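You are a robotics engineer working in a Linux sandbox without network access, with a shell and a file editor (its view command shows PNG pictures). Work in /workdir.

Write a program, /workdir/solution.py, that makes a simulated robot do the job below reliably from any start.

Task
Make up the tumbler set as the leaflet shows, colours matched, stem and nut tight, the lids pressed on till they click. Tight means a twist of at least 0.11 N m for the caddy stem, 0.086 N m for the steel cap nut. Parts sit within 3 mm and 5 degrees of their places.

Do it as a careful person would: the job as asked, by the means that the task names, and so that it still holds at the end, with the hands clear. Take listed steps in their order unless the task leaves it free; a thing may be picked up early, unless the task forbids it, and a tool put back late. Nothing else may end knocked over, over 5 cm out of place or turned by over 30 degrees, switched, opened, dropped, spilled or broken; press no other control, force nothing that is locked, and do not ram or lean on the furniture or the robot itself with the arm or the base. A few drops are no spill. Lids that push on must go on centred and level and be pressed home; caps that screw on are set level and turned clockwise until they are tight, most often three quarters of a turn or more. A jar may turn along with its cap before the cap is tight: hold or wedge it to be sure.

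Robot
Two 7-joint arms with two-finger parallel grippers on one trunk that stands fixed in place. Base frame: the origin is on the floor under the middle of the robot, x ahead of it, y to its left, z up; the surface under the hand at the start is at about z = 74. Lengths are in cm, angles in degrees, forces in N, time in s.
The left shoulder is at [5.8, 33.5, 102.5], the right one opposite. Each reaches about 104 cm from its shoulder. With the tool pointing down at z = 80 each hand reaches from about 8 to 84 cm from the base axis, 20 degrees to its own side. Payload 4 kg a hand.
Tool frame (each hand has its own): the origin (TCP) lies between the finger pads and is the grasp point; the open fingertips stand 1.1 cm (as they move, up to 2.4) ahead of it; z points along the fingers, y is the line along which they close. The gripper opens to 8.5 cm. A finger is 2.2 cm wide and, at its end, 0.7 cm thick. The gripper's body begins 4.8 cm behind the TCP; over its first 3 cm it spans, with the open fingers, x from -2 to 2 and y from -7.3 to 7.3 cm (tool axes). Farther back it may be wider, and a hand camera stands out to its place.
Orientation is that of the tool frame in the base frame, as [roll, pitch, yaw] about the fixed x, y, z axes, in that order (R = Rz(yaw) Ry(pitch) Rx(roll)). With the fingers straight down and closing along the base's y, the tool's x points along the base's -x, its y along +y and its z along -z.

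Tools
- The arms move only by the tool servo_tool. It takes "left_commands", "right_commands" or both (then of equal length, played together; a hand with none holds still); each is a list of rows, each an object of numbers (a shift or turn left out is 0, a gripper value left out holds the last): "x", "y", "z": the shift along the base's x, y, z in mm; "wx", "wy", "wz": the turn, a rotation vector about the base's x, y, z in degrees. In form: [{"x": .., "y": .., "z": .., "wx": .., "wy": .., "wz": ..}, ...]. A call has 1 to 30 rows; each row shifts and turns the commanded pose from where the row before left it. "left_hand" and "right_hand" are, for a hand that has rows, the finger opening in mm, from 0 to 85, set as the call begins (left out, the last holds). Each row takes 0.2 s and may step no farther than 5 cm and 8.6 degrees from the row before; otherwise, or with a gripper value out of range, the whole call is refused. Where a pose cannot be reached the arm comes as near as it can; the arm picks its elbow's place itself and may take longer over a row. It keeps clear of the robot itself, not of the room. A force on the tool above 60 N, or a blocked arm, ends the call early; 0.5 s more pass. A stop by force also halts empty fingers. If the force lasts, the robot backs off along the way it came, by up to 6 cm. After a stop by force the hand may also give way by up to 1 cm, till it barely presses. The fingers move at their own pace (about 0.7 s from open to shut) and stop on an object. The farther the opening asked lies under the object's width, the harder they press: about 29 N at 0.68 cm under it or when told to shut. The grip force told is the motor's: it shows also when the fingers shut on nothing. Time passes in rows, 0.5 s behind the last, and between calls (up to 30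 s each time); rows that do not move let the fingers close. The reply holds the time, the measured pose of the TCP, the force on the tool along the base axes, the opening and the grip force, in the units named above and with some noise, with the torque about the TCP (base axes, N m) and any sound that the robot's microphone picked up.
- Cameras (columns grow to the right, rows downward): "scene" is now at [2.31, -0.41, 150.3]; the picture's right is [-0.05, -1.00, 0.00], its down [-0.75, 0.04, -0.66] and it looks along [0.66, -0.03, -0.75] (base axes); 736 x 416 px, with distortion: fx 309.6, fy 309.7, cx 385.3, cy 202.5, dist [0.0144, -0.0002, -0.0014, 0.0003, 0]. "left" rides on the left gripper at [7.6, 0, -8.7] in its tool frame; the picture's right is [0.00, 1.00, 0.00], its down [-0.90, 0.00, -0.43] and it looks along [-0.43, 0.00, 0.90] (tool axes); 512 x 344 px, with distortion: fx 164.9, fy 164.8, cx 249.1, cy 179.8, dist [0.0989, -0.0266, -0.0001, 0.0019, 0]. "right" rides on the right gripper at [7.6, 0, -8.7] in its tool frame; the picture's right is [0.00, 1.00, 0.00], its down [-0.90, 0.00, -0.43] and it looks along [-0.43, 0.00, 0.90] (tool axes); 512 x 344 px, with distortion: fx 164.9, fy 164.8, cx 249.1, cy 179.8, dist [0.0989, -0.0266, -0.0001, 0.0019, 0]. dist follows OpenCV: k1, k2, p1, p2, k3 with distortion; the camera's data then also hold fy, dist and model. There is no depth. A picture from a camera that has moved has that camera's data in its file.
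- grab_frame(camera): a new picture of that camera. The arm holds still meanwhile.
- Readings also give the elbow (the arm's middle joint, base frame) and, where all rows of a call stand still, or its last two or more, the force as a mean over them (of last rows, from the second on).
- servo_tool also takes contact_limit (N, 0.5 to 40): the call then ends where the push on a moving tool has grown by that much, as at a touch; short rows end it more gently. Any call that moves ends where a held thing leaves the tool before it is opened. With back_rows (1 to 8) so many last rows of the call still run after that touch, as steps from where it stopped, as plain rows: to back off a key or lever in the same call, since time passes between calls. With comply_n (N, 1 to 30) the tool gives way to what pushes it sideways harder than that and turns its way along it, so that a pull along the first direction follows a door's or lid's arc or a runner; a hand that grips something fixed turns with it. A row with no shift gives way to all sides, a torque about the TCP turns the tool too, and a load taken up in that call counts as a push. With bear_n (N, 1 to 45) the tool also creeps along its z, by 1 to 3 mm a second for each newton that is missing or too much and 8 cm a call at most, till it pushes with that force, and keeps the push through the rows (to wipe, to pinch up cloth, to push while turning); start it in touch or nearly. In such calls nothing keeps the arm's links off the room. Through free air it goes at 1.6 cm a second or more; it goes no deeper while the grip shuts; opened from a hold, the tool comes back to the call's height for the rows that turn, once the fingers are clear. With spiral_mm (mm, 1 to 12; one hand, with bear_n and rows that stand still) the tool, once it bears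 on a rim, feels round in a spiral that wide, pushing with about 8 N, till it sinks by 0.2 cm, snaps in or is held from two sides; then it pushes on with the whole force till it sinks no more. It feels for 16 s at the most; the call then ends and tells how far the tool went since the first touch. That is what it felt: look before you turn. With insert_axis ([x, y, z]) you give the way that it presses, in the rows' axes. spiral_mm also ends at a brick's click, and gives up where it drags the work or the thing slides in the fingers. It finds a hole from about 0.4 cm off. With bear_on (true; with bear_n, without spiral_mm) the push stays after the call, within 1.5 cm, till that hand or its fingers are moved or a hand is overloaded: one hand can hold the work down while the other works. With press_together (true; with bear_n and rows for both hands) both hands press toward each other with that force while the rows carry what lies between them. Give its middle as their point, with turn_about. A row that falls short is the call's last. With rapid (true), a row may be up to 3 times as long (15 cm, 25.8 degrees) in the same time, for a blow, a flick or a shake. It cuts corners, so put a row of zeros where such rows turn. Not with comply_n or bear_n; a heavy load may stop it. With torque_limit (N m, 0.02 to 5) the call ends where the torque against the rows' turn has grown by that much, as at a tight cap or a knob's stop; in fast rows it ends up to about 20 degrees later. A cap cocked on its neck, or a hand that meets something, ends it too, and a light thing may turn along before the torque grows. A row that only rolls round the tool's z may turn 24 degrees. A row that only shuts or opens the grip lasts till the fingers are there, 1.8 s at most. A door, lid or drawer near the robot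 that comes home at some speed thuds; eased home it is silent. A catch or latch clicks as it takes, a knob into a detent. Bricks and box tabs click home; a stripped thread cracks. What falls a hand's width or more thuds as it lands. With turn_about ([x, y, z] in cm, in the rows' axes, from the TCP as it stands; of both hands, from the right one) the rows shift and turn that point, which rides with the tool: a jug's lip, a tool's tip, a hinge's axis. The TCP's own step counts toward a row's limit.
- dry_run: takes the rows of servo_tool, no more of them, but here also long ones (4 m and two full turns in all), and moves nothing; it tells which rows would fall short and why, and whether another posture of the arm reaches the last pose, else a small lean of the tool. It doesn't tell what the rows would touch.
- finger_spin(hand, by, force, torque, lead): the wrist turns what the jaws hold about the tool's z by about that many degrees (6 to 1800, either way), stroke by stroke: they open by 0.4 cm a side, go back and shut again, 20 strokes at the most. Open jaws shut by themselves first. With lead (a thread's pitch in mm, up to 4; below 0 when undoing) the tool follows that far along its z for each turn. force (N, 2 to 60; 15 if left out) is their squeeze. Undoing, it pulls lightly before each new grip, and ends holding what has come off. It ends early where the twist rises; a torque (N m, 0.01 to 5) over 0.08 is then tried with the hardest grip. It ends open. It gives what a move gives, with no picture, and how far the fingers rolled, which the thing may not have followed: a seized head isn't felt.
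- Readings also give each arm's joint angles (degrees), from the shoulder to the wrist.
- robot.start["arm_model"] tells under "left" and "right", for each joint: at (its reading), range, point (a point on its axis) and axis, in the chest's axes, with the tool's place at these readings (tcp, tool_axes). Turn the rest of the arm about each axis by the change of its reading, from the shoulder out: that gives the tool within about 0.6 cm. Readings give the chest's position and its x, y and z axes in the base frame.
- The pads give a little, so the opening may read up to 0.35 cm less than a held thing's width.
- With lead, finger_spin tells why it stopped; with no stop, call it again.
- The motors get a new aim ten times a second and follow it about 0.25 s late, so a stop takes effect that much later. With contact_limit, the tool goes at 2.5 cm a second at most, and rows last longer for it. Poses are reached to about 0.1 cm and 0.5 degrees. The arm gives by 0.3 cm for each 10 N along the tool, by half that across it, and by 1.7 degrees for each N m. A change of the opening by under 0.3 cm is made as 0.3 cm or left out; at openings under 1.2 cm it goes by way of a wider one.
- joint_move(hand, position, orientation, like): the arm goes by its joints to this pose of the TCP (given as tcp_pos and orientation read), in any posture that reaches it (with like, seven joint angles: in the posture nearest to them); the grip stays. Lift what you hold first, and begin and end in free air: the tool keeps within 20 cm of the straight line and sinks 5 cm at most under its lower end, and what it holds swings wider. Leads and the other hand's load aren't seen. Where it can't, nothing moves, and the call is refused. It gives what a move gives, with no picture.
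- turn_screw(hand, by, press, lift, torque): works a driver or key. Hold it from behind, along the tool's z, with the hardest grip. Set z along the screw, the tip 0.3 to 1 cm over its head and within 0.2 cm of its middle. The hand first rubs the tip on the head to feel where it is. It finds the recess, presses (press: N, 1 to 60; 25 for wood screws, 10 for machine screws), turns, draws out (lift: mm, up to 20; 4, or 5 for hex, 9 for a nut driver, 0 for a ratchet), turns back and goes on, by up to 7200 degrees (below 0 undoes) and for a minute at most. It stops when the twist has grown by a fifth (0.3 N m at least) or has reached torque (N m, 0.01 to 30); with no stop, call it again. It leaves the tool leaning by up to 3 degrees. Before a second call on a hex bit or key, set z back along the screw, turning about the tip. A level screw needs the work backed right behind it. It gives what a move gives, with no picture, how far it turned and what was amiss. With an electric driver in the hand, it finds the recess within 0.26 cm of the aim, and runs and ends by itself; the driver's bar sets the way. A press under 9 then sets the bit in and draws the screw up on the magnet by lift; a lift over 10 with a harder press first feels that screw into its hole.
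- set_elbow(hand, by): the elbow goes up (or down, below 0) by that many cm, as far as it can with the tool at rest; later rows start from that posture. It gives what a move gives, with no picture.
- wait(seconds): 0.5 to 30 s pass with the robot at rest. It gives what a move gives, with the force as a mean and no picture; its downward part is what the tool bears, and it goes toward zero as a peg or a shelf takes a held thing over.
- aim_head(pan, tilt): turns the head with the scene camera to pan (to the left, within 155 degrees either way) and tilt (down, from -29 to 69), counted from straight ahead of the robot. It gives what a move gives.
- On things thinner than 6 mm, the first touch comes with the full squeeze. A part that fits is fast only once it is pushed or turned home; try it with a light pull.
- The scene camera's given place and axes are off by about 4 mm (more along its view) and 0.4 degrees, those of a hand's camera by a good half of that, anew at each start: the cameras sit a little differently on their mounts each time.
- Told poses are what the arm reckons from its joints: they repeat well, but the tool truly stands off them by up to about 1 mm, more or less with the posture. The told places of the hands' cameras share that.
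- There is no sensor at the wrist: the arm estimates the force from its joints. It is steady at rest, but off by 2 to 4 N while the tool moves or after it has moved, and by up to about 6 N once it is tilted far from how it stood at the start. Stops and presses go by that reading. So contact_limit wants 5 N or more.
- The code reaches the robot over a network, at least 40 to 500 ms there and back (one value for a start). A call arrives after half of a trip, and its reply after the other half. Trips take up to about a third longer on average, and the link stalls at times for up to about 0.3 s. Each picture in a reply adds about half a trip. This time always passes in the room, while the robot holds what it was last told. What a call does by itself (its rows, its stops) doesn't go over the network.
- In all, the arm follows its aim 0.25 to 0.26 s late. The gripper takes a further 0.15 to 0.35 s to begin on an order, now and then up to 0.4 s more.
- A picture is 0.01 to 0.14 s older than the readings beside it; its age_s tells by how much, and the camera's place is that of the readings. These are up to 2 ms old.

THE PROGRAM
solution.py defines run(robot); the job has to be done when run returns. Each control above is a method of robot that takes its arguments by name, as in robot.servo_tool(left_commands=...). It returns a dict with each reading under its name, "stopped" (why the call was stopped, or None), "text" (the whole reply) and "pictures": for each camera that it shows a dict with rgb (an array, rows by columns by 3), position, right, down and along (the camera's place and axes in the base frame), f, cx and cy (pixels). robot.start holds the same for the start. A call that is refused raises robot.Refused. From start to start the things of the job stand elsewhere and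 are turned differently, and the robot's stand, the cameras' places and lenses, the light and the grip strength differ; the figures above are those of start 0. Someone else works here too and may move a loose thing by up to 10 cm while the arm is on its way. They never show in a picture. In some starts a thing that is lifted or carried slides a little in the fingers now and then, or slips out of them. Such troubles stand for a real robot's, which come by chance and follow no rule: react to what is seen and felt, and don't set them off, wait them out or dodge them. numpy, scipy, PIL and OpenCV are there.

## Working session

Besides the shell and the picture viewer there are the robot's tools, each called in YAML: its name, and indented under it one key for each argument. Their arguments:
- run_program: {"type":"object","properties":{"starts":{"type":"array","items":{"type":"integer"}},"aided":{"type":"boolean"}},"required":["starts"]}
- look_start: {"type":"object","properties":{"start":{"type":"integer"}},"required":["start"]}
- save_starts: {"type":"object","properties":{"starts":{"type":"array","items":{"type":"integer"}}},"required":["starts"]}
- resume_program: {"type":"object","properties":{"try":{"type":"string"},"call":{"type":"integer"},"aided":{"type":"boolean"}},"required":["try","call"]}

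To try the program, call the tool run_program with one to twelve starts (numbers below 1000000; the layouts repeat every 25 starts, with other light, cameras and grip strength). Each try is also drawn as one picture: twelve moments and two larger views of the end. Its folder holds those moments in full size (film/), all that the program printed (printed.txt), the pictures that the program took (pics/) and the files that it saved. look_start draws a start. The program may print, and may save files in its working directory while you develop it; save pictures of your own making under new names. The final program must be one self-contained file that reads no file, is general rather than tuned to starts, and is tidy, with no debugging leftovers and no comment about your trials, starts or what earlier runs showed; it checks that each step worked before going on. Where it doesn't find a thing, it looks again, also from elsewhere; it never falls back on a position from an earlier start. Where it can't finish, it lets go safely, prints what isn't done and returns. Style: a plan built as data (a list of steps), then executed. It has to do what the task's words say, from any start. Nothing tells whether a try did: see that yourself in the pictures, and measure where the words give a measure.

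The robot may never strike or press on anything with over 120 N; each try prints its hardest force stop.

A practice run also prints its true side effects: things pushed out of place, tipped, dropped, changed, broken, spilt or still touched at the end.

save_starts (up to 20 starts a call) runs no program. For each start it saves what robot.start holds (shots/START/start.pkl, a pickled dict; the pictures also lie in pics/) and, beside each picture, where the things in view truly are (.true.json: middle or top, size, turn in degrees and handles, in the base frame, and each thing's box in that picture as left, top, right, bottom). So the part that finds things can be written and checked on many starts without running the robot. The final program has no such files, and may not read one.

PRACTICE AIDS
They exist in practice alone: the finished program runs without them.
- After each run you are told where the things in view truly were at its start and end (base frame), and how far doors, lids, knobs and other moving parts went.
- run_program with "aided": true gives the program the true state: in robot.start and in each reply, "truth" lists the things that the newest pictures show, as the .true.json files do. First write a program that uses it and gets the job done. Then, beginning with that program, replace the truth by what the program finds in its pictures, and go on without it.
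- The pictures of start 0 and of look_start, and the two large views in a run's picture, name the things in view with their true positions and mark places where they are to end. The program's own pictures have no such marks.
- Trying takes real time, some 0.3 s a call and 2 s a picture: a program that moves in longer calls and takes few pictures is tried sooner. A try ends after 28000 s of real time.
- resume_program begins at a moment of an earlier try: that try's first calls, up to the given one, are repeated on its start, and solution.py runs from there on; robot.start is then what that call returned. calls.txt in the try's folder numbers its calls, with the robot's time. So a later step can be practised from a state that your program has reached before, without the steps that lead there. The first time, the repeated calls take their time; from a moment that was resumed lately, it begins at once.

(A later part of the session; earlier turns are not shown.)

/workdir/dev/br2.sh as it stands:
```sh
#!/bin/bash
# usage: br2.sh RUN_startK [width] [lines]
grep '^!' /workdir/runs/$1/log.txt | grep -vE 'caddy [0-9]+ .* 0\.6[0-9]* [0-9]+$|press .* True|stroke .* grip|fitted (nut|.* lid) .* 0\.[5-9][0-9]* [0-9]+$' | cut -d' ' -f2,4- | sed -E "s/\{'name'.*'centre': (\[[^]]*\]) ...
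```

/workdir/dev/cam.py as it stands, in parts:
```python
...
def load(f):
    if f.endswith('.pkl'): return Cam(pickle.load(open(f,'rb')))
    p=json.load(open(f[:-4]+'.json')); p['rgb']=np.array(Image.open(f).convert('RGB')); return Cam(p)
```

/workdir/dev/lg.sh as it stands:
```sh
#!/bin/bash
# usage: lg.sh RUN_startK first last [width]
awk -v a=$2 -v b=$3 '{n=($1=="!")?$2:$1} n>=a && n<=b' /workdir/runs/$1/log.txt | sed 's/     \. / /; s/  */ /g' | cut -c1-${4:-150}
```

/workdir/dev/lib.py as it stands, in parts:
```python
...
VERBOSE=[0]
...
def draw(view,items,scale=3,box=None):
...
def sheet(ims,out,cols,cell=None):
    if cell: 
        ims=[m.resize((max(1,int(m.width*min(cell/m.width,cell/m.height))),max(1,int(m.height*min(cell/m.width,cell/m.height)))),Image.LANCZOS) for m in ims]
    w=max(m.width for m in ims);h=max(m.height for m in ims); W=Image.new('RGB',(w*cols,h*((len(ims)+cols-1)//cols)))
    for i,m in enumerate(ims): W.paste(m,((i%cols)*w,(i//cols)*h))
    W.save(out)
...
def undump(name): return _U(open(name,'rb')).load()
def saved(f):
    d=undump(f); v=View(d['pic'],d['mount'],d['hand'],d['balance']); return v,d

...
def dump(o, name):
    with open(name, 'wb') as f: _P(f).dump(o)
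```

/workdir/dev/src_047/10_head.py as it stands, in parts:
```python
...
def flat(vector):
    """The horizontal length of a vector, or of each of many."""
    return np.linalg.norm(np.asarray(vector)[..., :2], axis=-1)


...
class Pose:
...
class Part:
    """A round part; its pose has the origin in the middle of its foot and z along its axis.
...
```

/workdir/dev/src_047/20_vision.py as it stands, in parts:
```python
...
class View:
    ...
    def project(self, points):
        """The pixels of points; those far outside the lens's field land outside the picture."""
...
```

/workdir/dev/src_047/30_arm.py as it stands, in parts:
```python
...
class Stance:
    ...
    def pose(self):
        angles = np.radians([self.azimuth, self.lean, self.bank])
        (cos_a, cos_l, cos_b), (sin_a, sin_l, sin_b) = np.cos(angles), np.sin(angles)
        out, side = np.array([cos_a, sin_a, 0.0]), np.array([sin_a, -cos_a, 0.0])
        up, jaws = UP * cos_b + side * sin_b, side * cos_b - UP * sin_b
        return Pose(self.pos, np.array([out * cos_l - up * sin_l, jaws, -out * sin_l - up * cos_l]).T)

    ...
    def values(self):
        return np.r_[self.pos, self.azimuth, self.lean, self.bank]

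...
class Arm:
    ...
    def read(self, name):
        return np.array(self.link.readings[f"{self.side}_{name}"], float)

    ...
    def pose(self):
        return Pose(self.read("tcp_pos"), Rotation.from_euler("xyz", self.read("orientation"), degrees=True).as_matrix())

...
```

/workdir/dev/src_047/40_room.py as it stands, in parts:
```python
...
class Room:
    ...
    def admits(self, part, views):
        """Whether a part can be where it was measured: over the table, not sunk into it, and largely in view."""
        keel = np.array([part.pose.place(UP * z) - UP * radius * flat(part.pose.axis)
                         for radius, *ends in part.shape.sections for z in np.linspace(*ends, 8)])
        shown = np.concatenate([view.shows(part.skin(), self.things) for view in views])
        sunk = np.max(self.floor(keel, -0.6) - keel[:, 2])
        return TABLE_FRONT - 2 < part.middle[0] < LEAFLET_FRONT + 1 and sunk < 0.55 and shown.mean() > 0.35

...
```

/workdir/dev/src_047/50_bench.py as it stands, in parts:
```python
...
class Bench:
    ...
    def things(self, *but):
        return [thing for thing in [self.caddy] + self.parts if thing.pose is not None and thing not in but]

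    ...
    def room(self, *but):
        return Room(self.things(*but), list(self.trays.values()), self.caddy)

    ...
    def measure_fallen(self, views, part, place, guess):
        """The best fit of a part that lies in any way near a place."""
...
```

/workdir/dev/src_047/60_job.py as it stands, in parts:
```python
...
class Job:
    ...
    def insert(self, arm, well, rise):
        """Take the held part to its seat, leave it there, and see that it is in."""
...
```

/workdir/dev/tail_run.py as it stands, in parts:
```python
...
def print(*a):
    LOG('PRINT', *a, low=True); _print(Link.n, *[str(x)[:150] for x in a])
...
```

```bash
cd /workdir; export OMP_NUM_THREADS=1; cat > /tmp/c1.py <<'E'
import sys,os; sys.path.insert(0,'/workdir/dev')
from lib import *
run,n,k=sys.argv[1],int(sys.argv[2]),int(sys.argv[3]); place=np.array(eval(sys.argv[4]),float)
fs=sorted(int(f[1:-4]) for f in os.listdir('runs/'+run) if f[0]=='v' and f.endswith('.pkl'))
ns=[f for f in fs if f<=n][-k:]; vs=[saved(f"runs/{run}/v{q:03d}.pkl") for q in ns]; b=vs[-1][1]['bench']
tr={tuple(t['centre']):t for _,d in vs for t in d['truth'] or [] if 'straw' in t['name'] and t['tilt']>3}
vs=[v for v,_ in vs]; VERBOSE[0]=1; print(tr)
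p=Part('straw','steel'); f=b.measure_fallen(vs,p,place,Pose(place)); p.pose=f.pose
print({k:(v.pos,v.yaw) for k,v in b.trays.items()})
c=list(tr)[0]
ims=[]
for v in vs[-4:]:
    px=v.project(np.array(c)); box=np.r_[px-[110,80],px+[110,80]]
    ims.append(draw(v,[(p,p.pose,b.things())] if len(sys.argv)<6 else [],3,box))
sheet(ims,'/tmp/a.png',2)
E
python /tmp/c1.py 048_start110 983 3 "[73.27,-14.22,75.25]"
```

```text
{(71.7, -8.5, 75.1): {'name': 'steel straw', 'centre': [71.7, -8.5, 75.1], 'size': [1.2, 1.2, 14.2], 'yaw': -168.0, 'tilt': 94, 'foot_top_z': [73.8, 76.4]}}
   straw [71.47 -8.53 74.52] [ 0.23 -0.97  0.02] 0.64 408 0.0 0.64 True
   straw [71.83 -8.39 74.52] [ 0.27 -0.96  0.02] 0.64 406 0.0 0.65 True
   straw [71.83 -8.39 74.52] [ 0.27 -0.96  0.02] 0.64 406 0.0 0.65 True
   straw [67.67 -5.13 80.25] [ 0.42  0.26 -0.87] 0.32 373 0.37 0.32 False
   straw [64.25 -5.07 79.79] [ 0.96  0.07 -0.29] 0.26 227 0.26 0.07 True
   straw [ 73.92 -15.09  81.7 ] [-0. -0. -1.] 0.54 368 0.0 0.38 False
{'left': (array([64.4 , 28.8 , 75.25]), 0.0), 'right': (array([ 64.4 , -28.8 ,  75.25]), 0.0)}
```

View /tmp/a.png

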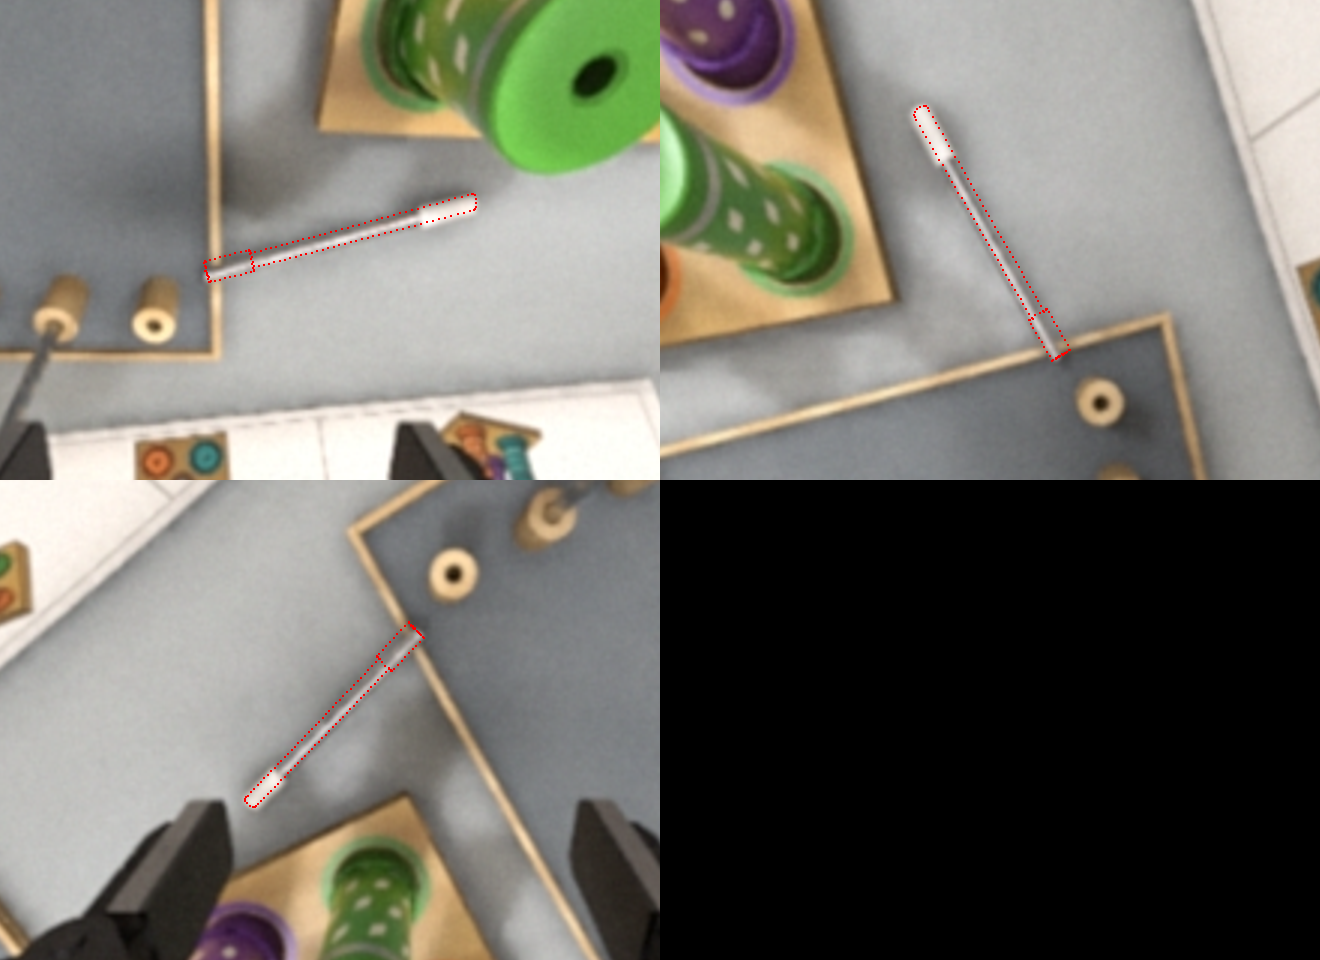

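```bash
cd /workdir; export OMP_NUM_THREADS=1; python /tmp/c1.py 048_start119 1435 3 "[53.36,0.37,75.25]" x; sed -n 329,336p src/20_vision.py; sed -n 443,448p src/20_vision.py; sed -n 28,76p src/10_head.py
```

```text
{(53.3, 1.1, 83.1): {'name': 'steel straw', 'centre': [53.3, 1.1, 83.1], 'size': [1.2, 1.2, 14.2], 'yaw': -56.0, 'tilt': 11, 'foot_top_z': [76.0, 90.2]}}
   straw [44.66  5.4  73.81] [ 0.09  1.   -0.01] 0.25 322 0.17 0.35 False
   straw [48.78  7.56 79.83] [-0.54  0.28 -0.79] 0.17 212 0.14 0.29 True
   straw [ 49.16 -16.54  75.75] [-0.09  0.99  0.09] 0.3 349 0.08 0.35 True
   straw [41.48  8.32 73.69] [0.77 0.64 0.02] 0.16 318 0.26 0.19 False
   straw [ 49.11 -16.25  75.55] [-0.05  0.98  0.18] 0.37 350 0.08 0.38 False
   straw [53.36  0.85 81.86] [-0.01 -0.    1.  ] 0.42 179 0.08 0.09 False
{'left': (array([64.4 , 28.8 , 75.25]), 0.0), 'right': (array([ 64.4 , -29.2 ,  75.25]), 0.0)}
def floor_at(places, trays):
    """The height of the tray or table under each place."""
    heights = np.full(len(places), TABLE)
    for tray in trays:
        heights[np.all(abs(tray.local(places)[:, :2]) < TRAY_HALF, axis=1)] = TRAY_FLOOR
    return heights


def frames_along(axes):
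    """For each unit vector, a rotation matrix that has it as its z."""
    across = unit(np.cross([0.36, 0.48, 0.8], axes))
    return np.stack([np.cross(across, axes), across, axes], axis=-1)


CADDY_HALF = 8.5
WELLS = 4.4 * np.array([[1, 1, 0], [1, -1, 0], [-1, -1, 0], [-1, 1, 0]])
WELL_RADIUS, WELL_DEPTH, RING_RADIUS = 2.55, 1.0, 3.17
STUD_HEIGHT = 1.1
STRAW_TIP = 12.9  # how far the middle of a straw's white tip is from its foot
COLOURS = ("purple", "green", "orange", "teal")
UP = np.array([0.0, 0.0, 1.0])


@dataclass(frozen=True)
class Shape:
    """A round part: its sections (radius, bottom, top) and the circles (radius, height) that show as edges.

    `bore` is the inner radius of a cup that is shallow enough for its floor to show; `lying` is its tilt on its side.
    """
    sections: tuple
    circles: tuple = ()
    bore: float = 0.0
    lying: float = 90.0

    @property
    def radius(self):
        return max(section[0] for section in self.sections)

    @property
    def height(self):
        return self.sections[-1][2]

    @property
    def slender(self):
        return self.height > 8 * self.radius

    def resting(self, place, azimuth, tilt):
        """The pose in which the shape touches down on a place while it is tilted toward an azimuth."""
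        rot = turn(UP * azimuth) @ turn([0, tilt, 0])
        axis = rot[:, 2]
        lowest = min(z * axis[2] - radius * flat(axis) for radius, *ends in self.sections for z in ends)
        return Pose(place - lowest * UP - axis * [1, 1, 0] * self.height / 2, rot)


SHAPES = {
    "stem": Shape(((0.88, 0, 15.0), (0.25, 15.0, 17.9)), ((0.88, 0), (0.88, 15.0), (0.22, 17.9))),
    "grip": Shape(((2.2, 0, 1.8),), ((0.33, 0), (2.2, 0.06), (2.19, 1.78), (0.33, 1.78))),
    "nut": Shape(((0.93, 0, 1.25), (0.8, 1.25, 1.65), (0.35, 1.65, 1.88)), ((0.3, 0), (0.95, 0), (0.81, 1.65))),
    "boot": Shape(((2.5, 0, 2.6),), ((2.5, 0.26), (2.48, 2.57), (2.13, 2.57), (2.12, 0.4)), bore=2.13),
    "tumbler": Shape(((2.1, 0, 9.5),), ((2.1, 0.3), (1.79, 9.47))),
    "lid": Shape(((1.75, 0, 0.7), (2.2, 0.7, 1.7)),
                 ((0.42, 0), (1.72, 0.03), (2.2, 0.83), (2.17, 1.68), (0.42, 1.68))),
    "straw": Shape(((0.4, 0, 11.6), (0.6, 11.6, 14.2)), ((0.4, 0), (0.6, 11.6), (0.6, 14.2), (0.3, 14.2)), lying=89.0),
```

View /tmp/a.png

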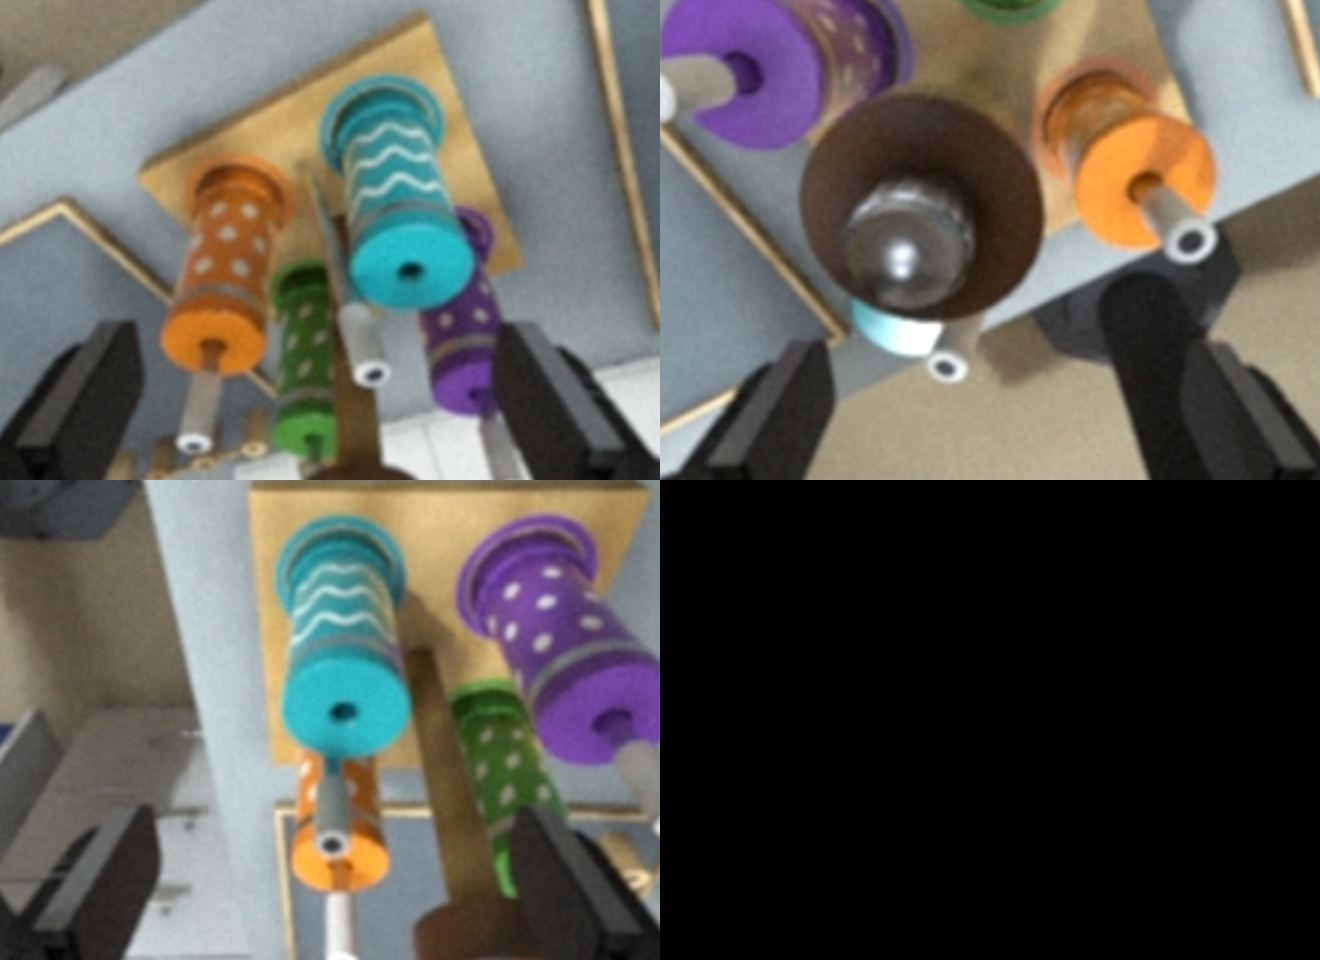

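```bash
cd /workdir; f(){ bash dev/br2.sh $1 125 2000 | awk -v a=$2 -v b=$3 '$1>=a && $1<=b' | grep -vE "truth .* [0-3]$" | awk '{k=$2 $3 $4 $5 $6; if ($2=="truth" && k==last) next; if ($2=="truth") last=k; print}' ; }; f 048_start118 986 1460 | grep -vE "study.* (-?0\.[0-2][0-9]?) [0-9]+ [0-9]$"; echo; f 048_start118 1586 1800 | grep -vE "study.* (-?0\.[0-2][0-9]?) [0-9]+ [0-9]$"; echo;  f 048_start114 939 1120 | grep -vE "study.* (-?0\.[0-2][0-9]?) [0-9]+ [0-9]$"
```

```text
986 DROP straw [63.15 2.72 95.12] 10/13
987  far left straw in: the straw slipped out (on purpose)
1000 study straw [61.98 2.73 76.1 ] [52.88 1.49 82.13] [0.67 0.2 0.72] 0.48 185 3
1014 study straw [52.88 1.49 76.1 ] [55.42 2.12 86.6 ] [0.99 0.15 -0.04] 0.52 559 6
1014 truth [55.5, 2.0, 86.5] 90
1029 study straw [63.15 2.72 75.25] [55.39 2.1 86.47] [0.99 0.1 -0.02] 0.55 256 3
1041 study straw [55.39 2.1 75.25] [55.41 2.05 86.56] [0.99 0.13 -0.06] 0.51 484 6
1062 study straw [57.6 3.2 75.25] [54.14 1.81 86.43] [-0.69 -0.5 -0.53] 0.63 250 3
1074 study straw [54.14 1.81 75.25] [56.65 0.93 84.68] [-0.98 -0.18 -0.07] 0.51 268 6
1123  far left straw in: the straw is not to be found
1134 study straw [61.98 2.73 76.1 ] [53.52 1.17 82.41] [-0.01 0.06 1. ] 0.59 101 3
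1148 study straw [53.52 1.17 76.1 ] [55.57 1.92 86.35] [0.99 0.12 -0.07] 0.53 420 6
1163 study straw [63.15 2.72 75.25] [55.4 2.1 86.49] [0.99 0.12 -0.04] 0.57 230 3
1176 study straw [55.4 2.1 75.25] [55.45 2.07 86.56] [0.99 0.13 -0.04] 0.51 499 6
1199 study straw [57.6 3.2 75.25] [54.13 1.83 86.38] [-0.69 -0.5 -0.52] 0.55 247 3
1211 study straw [54.13 1.83 75.25] [56.43 1.54 85.57] [-0.94 -0.28 -0.19] 0.6 450 6
1215 sight straw [0. 0. 0.] 101.1 0.27
1229 study straw [56.43 1.54 75.25] [55.05 0.55 84.52] [-0.9 -0.35 -0.27] 0.41 211 3
1283 study straw [45.6 -19.2 75.25] [50.81 0.88 84.64] [0.21 -0.9 0.37] 0.32 160 3
1298  far left straw in: the straw is not to be found
1312 study straw [56.43 1.54 75.25] [53.54 -1.38 81.93] [0.23 -0.51 -0.83] 0.46 242 3
1325 study straw [53.54 -1.38 75.25] [55.51 1.93 86.49] [-0.99 -0.12 0.01] 0.58 521 6
1344 grip straw left [47.95 1.02 88.26 7.51 -49.34 0.01] 1.17 27.1
1345 load straw 0.36 113 [-0.42 -0.03 0.05] 90.67
1347 . servo l [60.33, 3.07, 102.56] F [0.3, -2.6, 1.2] w 0.0 21.1 heard: thud|stopped in row 20 (left hand): the held thing 
1347  far left straw in: the straw slipped out of the fingers
1361 study straw [61.98 2.73 76.1 ] [61.34 1.42 83.75] [-0.2 0.1 0.98] 0.65 168 3
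1373 study straw [61.34 1.42 76.1 ] [59.67 1.78 83.12] [0.07 0.04 1. ] 0.93 399 6
1373 truth [59.3, 1.4, 83.2] 10
1382 grip straw left [60.24 2.37 89.62 81.09 23.25 4.27] 1.17 27.1
1389 foot [-1.43 0.38 0.08] 14
1391 foot [0.38 -0.31 0. ] 16
1393 foot [-0.14 0.07 0. ] 15
1397 lower straw 9.97
1401 foot [0.14 0.12 0. ] 15
1405 lower straw 9.97
1409 foot [-0.24 0.14 0. ] 15
1412 lower straw 9.94
1416 foot [-0.05 0.1 0. ] 15
1420 lower straw 9.95
1424 foot [-0.14 0.14 0. ] 15
1428 lower straw 9.91
1432 foot [-0.14 0.14 0. ] 15
1435 lower straw 9.86
1439 foot [-0.24 0.07 0. ] 14

1586 . servo r {'right_hand': 20.0} [57.98, -9.68, 100.51] F [1.5, -0.7, -0.9] w 2.0 0.0 heard: thud
1586 DROP straw [58.36 -9.64 93.95] 9/15
1587  near right straw in: the straw slipped out (on purpose)
1601 truth [57.1, -5.2, 77.3] 81
1659 study straw [57.6 -5.2 75.25] [53.14 4.98 84.19] [0.31 0.26 0.91] 0.41 62 3
1675 study straw [45.6 -19.6 75.25] [57.26 -5.73 77.76] [-0.33 0.89 0.31] 0.38 204 3
1687  near right straw in: the straw is not to be found
1701 study straw [58.36 -9.64 75.25] [57.1 -4.92 76.72] [-0.27 0.96 0.02] 0.47 220 3
1712 study straw [57.1 -4.92 75.25] [56.94 -5.21 77.88] [-0.26 0.95 0.14] 0.47 444 6
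1736 study straw [76.8 -16.4 75.25] [64.2 2.1 84.54] [0.43 -0.67 0.61] 0.35 54 3
1783  near right straw in: the straw is not to be found
1797 study straw [58.36 -9.64 75.25] [57.08 -4.9 76.72] [-0.27 0.96 0.02] 0.53 221 3

939 . servo r {'right_hand': 20.0} [63.72, -5.86, 101.65] F [-0.4, 0.7, 0.5] w 1.99 0.0 heard: thud
939 DROP straw [63.87 -5.79 95.14] 10/13
940  far left straw in: the straw slipped out (on purpose)
951 truth [83.1, 1.2, 74.5] 89
1037  far left straw in: the straw is not to be found
1065 study straw [63.87 -5.79 75.25] [49.33 13.62 75.12] [0.01 1. 0.02] 0.37 310 3
1113  far left straw in: the straw is not to be found
```

```bash
cd /workdir; bash dev/lg.sh 048_start117 815 826 170; echo; bash dev/lg.sh 048_start118 501 512 170; echo; bash dev/lg.sh 048_start118 1338 1348 170
```

```text
 815 1560 servo l [42.02, 51.95, 103.91] F [0.2, 0.1, 0.3] w 6.04 0.0 
 815 1560 route right [[42, -52, 104, 135, 0, 0], [68, -48, 93, 164, 9, 0], [76, -51, 81, 177, 22, 0]]
 816 1564 servo r [75.87, -50.77, 81.04] F [-0.7, -1.6, 0.0] w 8.47 0.1 
 817 1565 set_e r {'by': 3.570158711463776} [75.86, -50.75, 81.12] F [-0.9, -1.0, -0.2] w 8.47 0.0 
 818 1567 servo r [75.85, -50.75, 81.1] F [-1.0, -1.4, -0.5] w 8.47 0.2 
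 819 1567 sight purple lid [ 0.04 -0.08 -0. ] 0.0 0.9
 820 1569 servo r {'right_hand': 62.0} [75.85, -50.75, 81.09] F [-1.0, -1.6, -0.4] w 6.19 0.1 
 821 1571 servo r {'contact_limit': 10} [75.84, -50.82, 77.56] F [0.2, -1.4, 0.0] w 6.19 0.0 
 822 1572 servo r [75.87, -50.83, 77.09] F [-1.2, -1.0, -1.0] w 6.19 0.2 
 823 1578 servo r {'right_hand': 0.0} [75.9, -50.81, 77.14] F [-0.5, 0.0, 1.6] w 4.71 29.5 
 823 1578 grip purple lid right [ 75.88 -50.84 77.08 176.69 22. 0. ] 4.71 29.5
! 823 1578 PRINT put the far left lid in: the jaws missed the purple lid
 824 1580 servo r {'right_hand': 65.1} [75.85, -50.78, 77.05] F [-2.3, -1.7, -0.3] w 6.57 0.1 
 825 1581 servo r [75.86, -50.8, 80.13] F [-1.5, -0.3, -1.3] w 6.57 0.0 
 825 1581 route right [[76, -51, 80, 177, 22, 0], [76, -51, 90, 177, 22, 0]]
 826 1583 servo r [75.84, -50.74, 89.96] F [-2.1, -0.9, -1.1] w 6.57 0.1 

 501 842 servo r [59.81, 14.82, 95.87] F [0.2, -1.0, -1.1] w 8.51 0.0 
 502 844 servo r [60.77, 21.95, 82.33] F [2.3, -0.6, -0.8] w 8.51 0.0 
 503 847 set_e r {'by': -3.754905128301999} [60.84, 21.98, 82.4] F [3.2, -1.3, -1.7] w 8.51 0.0 
 504 848 servo r [60.64, 21.88, 82.13] F [2.4, -1.4, -1.0] w 8.51 0.1 
 505 848 sight green boot [ 0.13 -0.21 -0. ] 0.0 0.77
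 506 850 servo r {'right_hand': 68.0} [60.64, 21.88, 82.13] F [2.4, -1.4, -1.1] w 6.84 0.0 
 507 852 servo r {'contact_limit': 10} [60.8, 21.69, 78.58] F [2.1, -0.6, 0.7] w 6.84 0.0 
 508 853 servo r [60.81, 21.67, 78.17] F [2.0, 0.7, 0.4] w 6.84 0.1 
 509 856 servo r {'right_hand': 0.0} [60.82, 21.67, 78.18] F [2.0, 0.7, 0.4] w 0.0 21.2 
 509 856 grip green boot right [ 60.81 21.69 78.15 -98.24 24. -0. ] 0.0 21.2
! 509 856 PRINT put the far right boot in: the jaws missed the green boot
 510 858 servo r [60.81, 21.67, 81.05] F [1.5, -0.8, -1.0] w 0.0 22.1 
 510 858 route right [[61, 22, 81, -98, 24, 0], [61, 22, 90, -98, 24, 0]]
 511 859 servo r [60.72, 21.74, 90.05] F [1.6, 0.5, -0.4] w 0.0 21.6 
 512 861 servo r [60.75, 21.71, 90.03] F [1.7, 0.7, -0.4] w 0.0 21.4 

 1338 2639 sight straw [-0.04 0.15 -0.03] 89.3 0.77
 1339 2641 servo l {'left_hand': 22.0} [47.98, 1.0, 92.54] F [0.7, -0.2, 0.9] w 2.16 0.0 
 1340 2643 servo l {'contact_limit': 10} [47.92, 1.03, 88.74] F [0.3, 0.4, 0.5] w 2.16 0.0 
 1341 2645 servo l [48.01, 0.98, 88.3] F [0.3, -1.1, -0.4] w 2.16 0.1 
 1342 2646 servo l [47.89, 1.0, 88.22] F [0.5, -0.9, -0.5] w 2.16 0.0 
 1343 2647 servo l [47.94, 1.08, 88.28] F [1.2, -0.7, -0.6] w 2.16 0.1 
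 1344 2649 servo l {'left_hand': 0.0} [47.94, 1.08, 88.27] F [1.2, -0.7, -0.6] w 1.17 27.1 
! 1344 2649 grip straw left [ 47.95 1.02 88.26 7.51 -49.34 0.01] 1.17 27.1
! 1345 2649 load straw 0.36 113 [-0.42 -0.03 0.05] 90.67
 1346 2651 servo l [48.0, 1.02, 92.25] F [1.8, -0.6, -1.4] w 1.17 26.8 
 1346 2651 route left [[48, 1, 92, 8, -49, 0], [61, 3, 103, 94, 28, 0], [61, 4, 102, 110, 40, 0]]
! 1347 2657 servo l [60.33, 3.07, 102.56] F [0.3, -2.6, 1.2] w 0.0 21.1 heard: thud|stopped in row 20 (left hand): the held thing left the tool; the commanded pose is now
! 1347 2657 PRINT put the far left straw in: the straw slipped out of the fingers
 1347 2657 route left [[60, 3, 103, 90, 25, 0], [60, 4, 100, 34, 10, 0], [62, 3, 93, -180, 0, 0]]
 1348 2660 set_e l {'by': 5.362978868608209} [60.32, 3.09, 102.55] F [1.1, -2.6, 1.8] w 0.0 21.3 
```

```bash
cd /workdir; export OMP_NUM_THREADS=1; cat > dev/t_straw_data.py <<'E'
# dataset: the first looks of each study while a straw is astray, with its true place
import sys; sys.path.insert(0,'/workdir/dev')
from lib import *
import os,re
rows=[]
for run in ['043_start11']+sorted(d for d in os.listdir('runs') if d[:3] in ('044','046','047','048')):
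    fs=sorted(int(f[1:-4]) for f in os.listdir('runs/'+run) if f[0]=='v' and f.endswith('.pkl')); seen={}
    for l in open(f'runs/{run}/log.txt'):
        m=re.match(r'! (\d+) \d+ study straw \[(.*?)\] \[(.*?)\] \[(.*?)\] (\S+) (\d+) (\d)',l)
        if m:
            n=int(m[1]); k=int(m[7]); ns=[f for f in fs if f<=n][-k:]; tr={}; place=np.array(m[2].split(),float)
            for q in ns:
                for t in undump(f'runs/{run}/v{q:03d}.pkl')['truth'] or []:
                    if 'straw' in t['name'] and t['tilt']>3 and t['centre'][2]>70: tr[tuple(t['centre'])]=t
            near=[t for t in tr.values() if flat(place-t['centre'])<11]
            key=(tuple(tuple(np.round(t['centre'])) for t in near) or tuple((place//8).tolist()), k>3)
            seen[key]=seen.get(key,0)+1
            if seen[key]<=((2 if k<=3 else 1) if near else 1): rows.append(dict(run=run,ns=ns,place=place,truth=list(tr.values()),near=near,sup=float(m[5])))
neg=[r for r in rows if not r['near']]; rows=[r for r in rows if r['near']]+neg[::3]
pickle.dump(rows,open('/tmp/straw_rows.pkl','wb')); print(len(rows),sum(bool(r['near']) for r in rows))
E
python dev/t_straw_data.py
cat > dev/t_straw.py <<'E'
# usage: t_straw.py PART TAG [extra.py]   (run parts 0 and 1, then t_straw_show.py TAG ...)
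import sys; sys.path.insert(0,'/workdir/dev')
import lib
from lib import *
for f in sys.argv[3:]: exec(open(f).read(), lib.__dict__)
rows=pickle.load(open('/tmp/straw_rows.pkl','rb')); part=int(sys.argv[1]); out={}
for i in range(part,len(rows),2):
    r=rows[i]; vs=[saved(f"runs/{r['run']}/v{n:03d}.pkl") for n in r['ns']]; b=vs[-1][1]['bench']; vs=[v for v,_ in vs]; t=time.time()
    p=Part('straw','steel'); f=b.measure_fallen(vs,p,r['place'],Pose(r['place'])); p.pose=f.pose
    e=min([np.linalg.norm(p.middle-t_['centre'])+abs(f.pose.tilt-t_['tilt'])/12 for t_ in r['truth']] or [99])
    out[i]=dict(sup=f.support,pose=f.pose,mid=p.middle,adm=b.room().admits(p,vs) and f.points>=20,e=e,t=time.time()-t)
dump(out,f'/tmp/straw_{sys.argv[2]}{part}.pkl')
E
cat > dev/t_straw_show.py <<'E'
import sys; sys.path.insert(0,'/workdir/dev')
from lib import *
rows=pickle.load(open('/tmp/straw_rows.pkl','rb')); tags=[a for a in sys.argv[1:] if a!='-v']
res={t:{**undump(f'/tmp/straw_{t}0.pkl'),**undump(f'/tmp/straw_{t}1.pkl')} for t in tags}
for t,o in res.items():
    ok=[x['sup'] for x in o.values() if x['adm'] and x['e']<0.9]; bad=[x['sup'] for x in o.values() if x['adm'] and x['e']>=0.9]
    print(t,'near',sum(bool(r['near']) for r in rows),'right/wrong above',{th:(sum(s>th for s in ok),sum(s>th for s in bad)) for th in (0.35,0.45,0.55,0.65,0.75)},'time',round(np.mean([x['t'] for x in o.values()]),1))
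if '-v' in sys.argv:
    for i,r in enumerate(rows):
        x=res[tags[-1]][i]; good=x['adm'] and x['e']<0.9 and x['sup']>0.55
        if r['near'] and not good or x['e']>=0.9 and x['sup']>0.5 and x['adm']:
            print(i,r['run'][:3],r['run'][9:],r['ns'][-1],len(r['ns']),[(t['centre'],t['tilt']) for t in r['near']][:1],*[f"| {o[i]['sup']:.2f} e{o[i]['e']:.1f}{'' if o[i]['adm'] else ' X'}" for o in res.values()])
E
cat > dev/bench_straw.sh <<'E'
#!/bin/bash
cd /workdir; export OMP_NUM_THREADS=1; python dev/t_straw.py 0 "$@" & python dev/t_straw.py 1 "$@"; wait
E
time bash dev/bench_straw.sh a; python dev/t_straw_show.py a
```

```text
276 236
a near 236 right/wrong above {0.35: (np.int64(205), np.int64(14)), 0.45: (np.int64(204), np.int64(11)), 0.55: (np.int64(199), np.int64(8)), 0.65: (np.int64(196), np.int64(7)), 0.75: (np.int64(182), np.int64(3))} time 3.6
real	8m24.391s
user	16m13.706s
sys	0m13.090s
```

```bash
cd /workdir; sed -n 205,320p src/10_head.py
```

```text
class Part:
    """A round part; its pose has the origin in the middle of its foot and z along its axis.

    In a grip, `squash` is the share of its width that is left along its y. It is taken to stand upright unless it has
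    been `studied` from several sides. The jaws missed it at the `misread` poses, and did not get it from the `fumbled`
    stances. On a thread, it has been `turned` by so many degrees.
    """
    kind: str
    colour: str
    pose: Pose = None
    last_seen: np.ndarray = None
    squash: float = 1.0
    studied: bool = False
    misread: tuple = ()
    fumbled: tuple = ()
    turned: float = 0.0
    clicked: bool = False

    @property
    def shape(self):
        return SHAPES[self.kind]

    @property
    def name(self):
        return f"{self.colour} {self.kind}" if self.colour in COLOURS else self.kind

    @property
    def middle(self):
        return self.pose.place(UP * self.shape.height / 2)

    @property
    def flipped(self):
        """Its pose, end for end."""
        return self.pose @ Pose(UP * self.shape.height, turn([180, 0, 0]))

    def lose(self):
        self.last_seen, self.pose, self.squash, self.studied = self.middle, None, 1.0, False

    def outline(self, eye):
        """Points on the edges that may show from the eye, and their tangents, in the part's frame."""
        points, tangents = [], []
        for radius, height in self.shape.circles:
            spokes = ring(max(12, int(radius * 24)))
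            points.append(spokes * radius + UP * height)
            tangents.append(np.cross(UP, spokes))
        bearing = math.atan2(eye[1], eye[0])
        for radius, bottom, top in self.shape.sections:
            if flat(eye) > 1.2 * radius and top - bottom > 0.5:
                heights = np.arange(bottom + 0.2, top - 0.1, 0.3)[:, None]
                for side in (-1, 1):
                    angle = bearing + side * math.acos(radius / flat(eye))
                    points.append(radius * np.array([math.cos(angle), math.sin(angle), 0]) + UP * heights)
                    tangents.append(UP + 0 * heights)
        points, tangents = np.concatenate(points), np.concatenate(tangents)
        shown = ~self.blocks(points, eye, -0.07)
        return points[shown] * [1, self.squash, 1], tangents[shown] * [1, self.squash, 1]

    def hulls(self, margin):
        """Sets of points whose convex hulls make up the part."""
        return [self.pose.place(np.concatenate([ring(16) * (radius + margin) + UP * z for z in (bottom, top)]))
                for radius, bottom, top in self.shape.sections]

    def skin(self):
        """Points spread over the part's surface, as if it were solid."""
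        points = [ring(max(3, int(radius * 8))) * radius + UP * z for radius, bottom, top in self.shape.sections
                  for z in np.linspace(bottom, top, int((top - bottom) / 0.9) + 2)]
        for radius, *ends in self.shape.sections:
            points += [np.vstack([ring(int(radius) * 4) * radius * 0.55, 0 * UP]) + UP * z for z in ends]
        return self.pose.place(np.concatenate(points))

    def blocks(self, points, eye, margin):
        """Which of the points (in the part's frame) the part hides from the eye."""
        rays = eye - points
        rise = np.where(abs(rays[:, 2]) < 1e-6, 1e-6, rays[:, 2])
        nearest = -np.sum(points[:, :2] * rays[:, :2], axis=1) / np.maximum(flat(rays) ** 2, 1e-9)
        hidden = np.zeros(len(points), bool)
        for radius, bottom, top in self.shape.sections:
            ends = (np.array([[bottom - margin], [top + margin]]) - points[:, 2]) / rise
            first, last = np.maximum(ends.min(axis=0), 0), np.minimum(ends.max(axis=0), 1)
            closest = points + np.minimum(np.maximum(nearest, first), last)[:, None] * rays
            hidden |= (first < last) & (flat(closest) < radius + margin)
        if self.shape.bore and eye[2] > self.shape.height:
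            mouth = points + rays * ((self.shape.height - points[:, 2]) / rise)[:, None]
            hidden &= (flat(points) > self.shape.bore) | (flat(mouth) > self.shape.bore - 0.1) | (points[:, 2] < 0.3)
        return hidden


@dataclass(eq=False)
class Caddy:
    """The wooden base and the parts that are fitted to it; its pose has the origin in the middle of its top."""
    pose: Pose
    colours: tuple = ()
    parts: list = field(default_factory=list)
    missed: bool = False
    colour = "wood"

    @property
    def bands(self):
        rings = [Band(colour, self.pose.place(well + 2.85 * ring(24)), 0.0) for colour, well in zip(self.colours, WELLS)]
        return rings + [Band("wood", self.pose.place(square_outline([CADDY_HALF] * 2, 0.5)), CADDY_TOP - TABLE)]

    def move_to(self, pose):
        change = pose @ self.pose.inverse()
        for part in self.parts:
            part.pose = change @ part.pose
        self.pose = pose

    def outline(self, eye):
        spokes = ring(48)
        points = [well + RING_RADIUS * spokes for well in WELLS]
        tangents = [np.cross(UP, spokes)] * len(WELLS)
        seats = [(part, self.pose.inverse() @ part.pose) for part in self.parts]
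        for part, seat in seats:
            if part.kind in SNUG:
                own_points, own_tangents = part.outline(seat.local(eye))
                points.append(seat.place(own_points))
```

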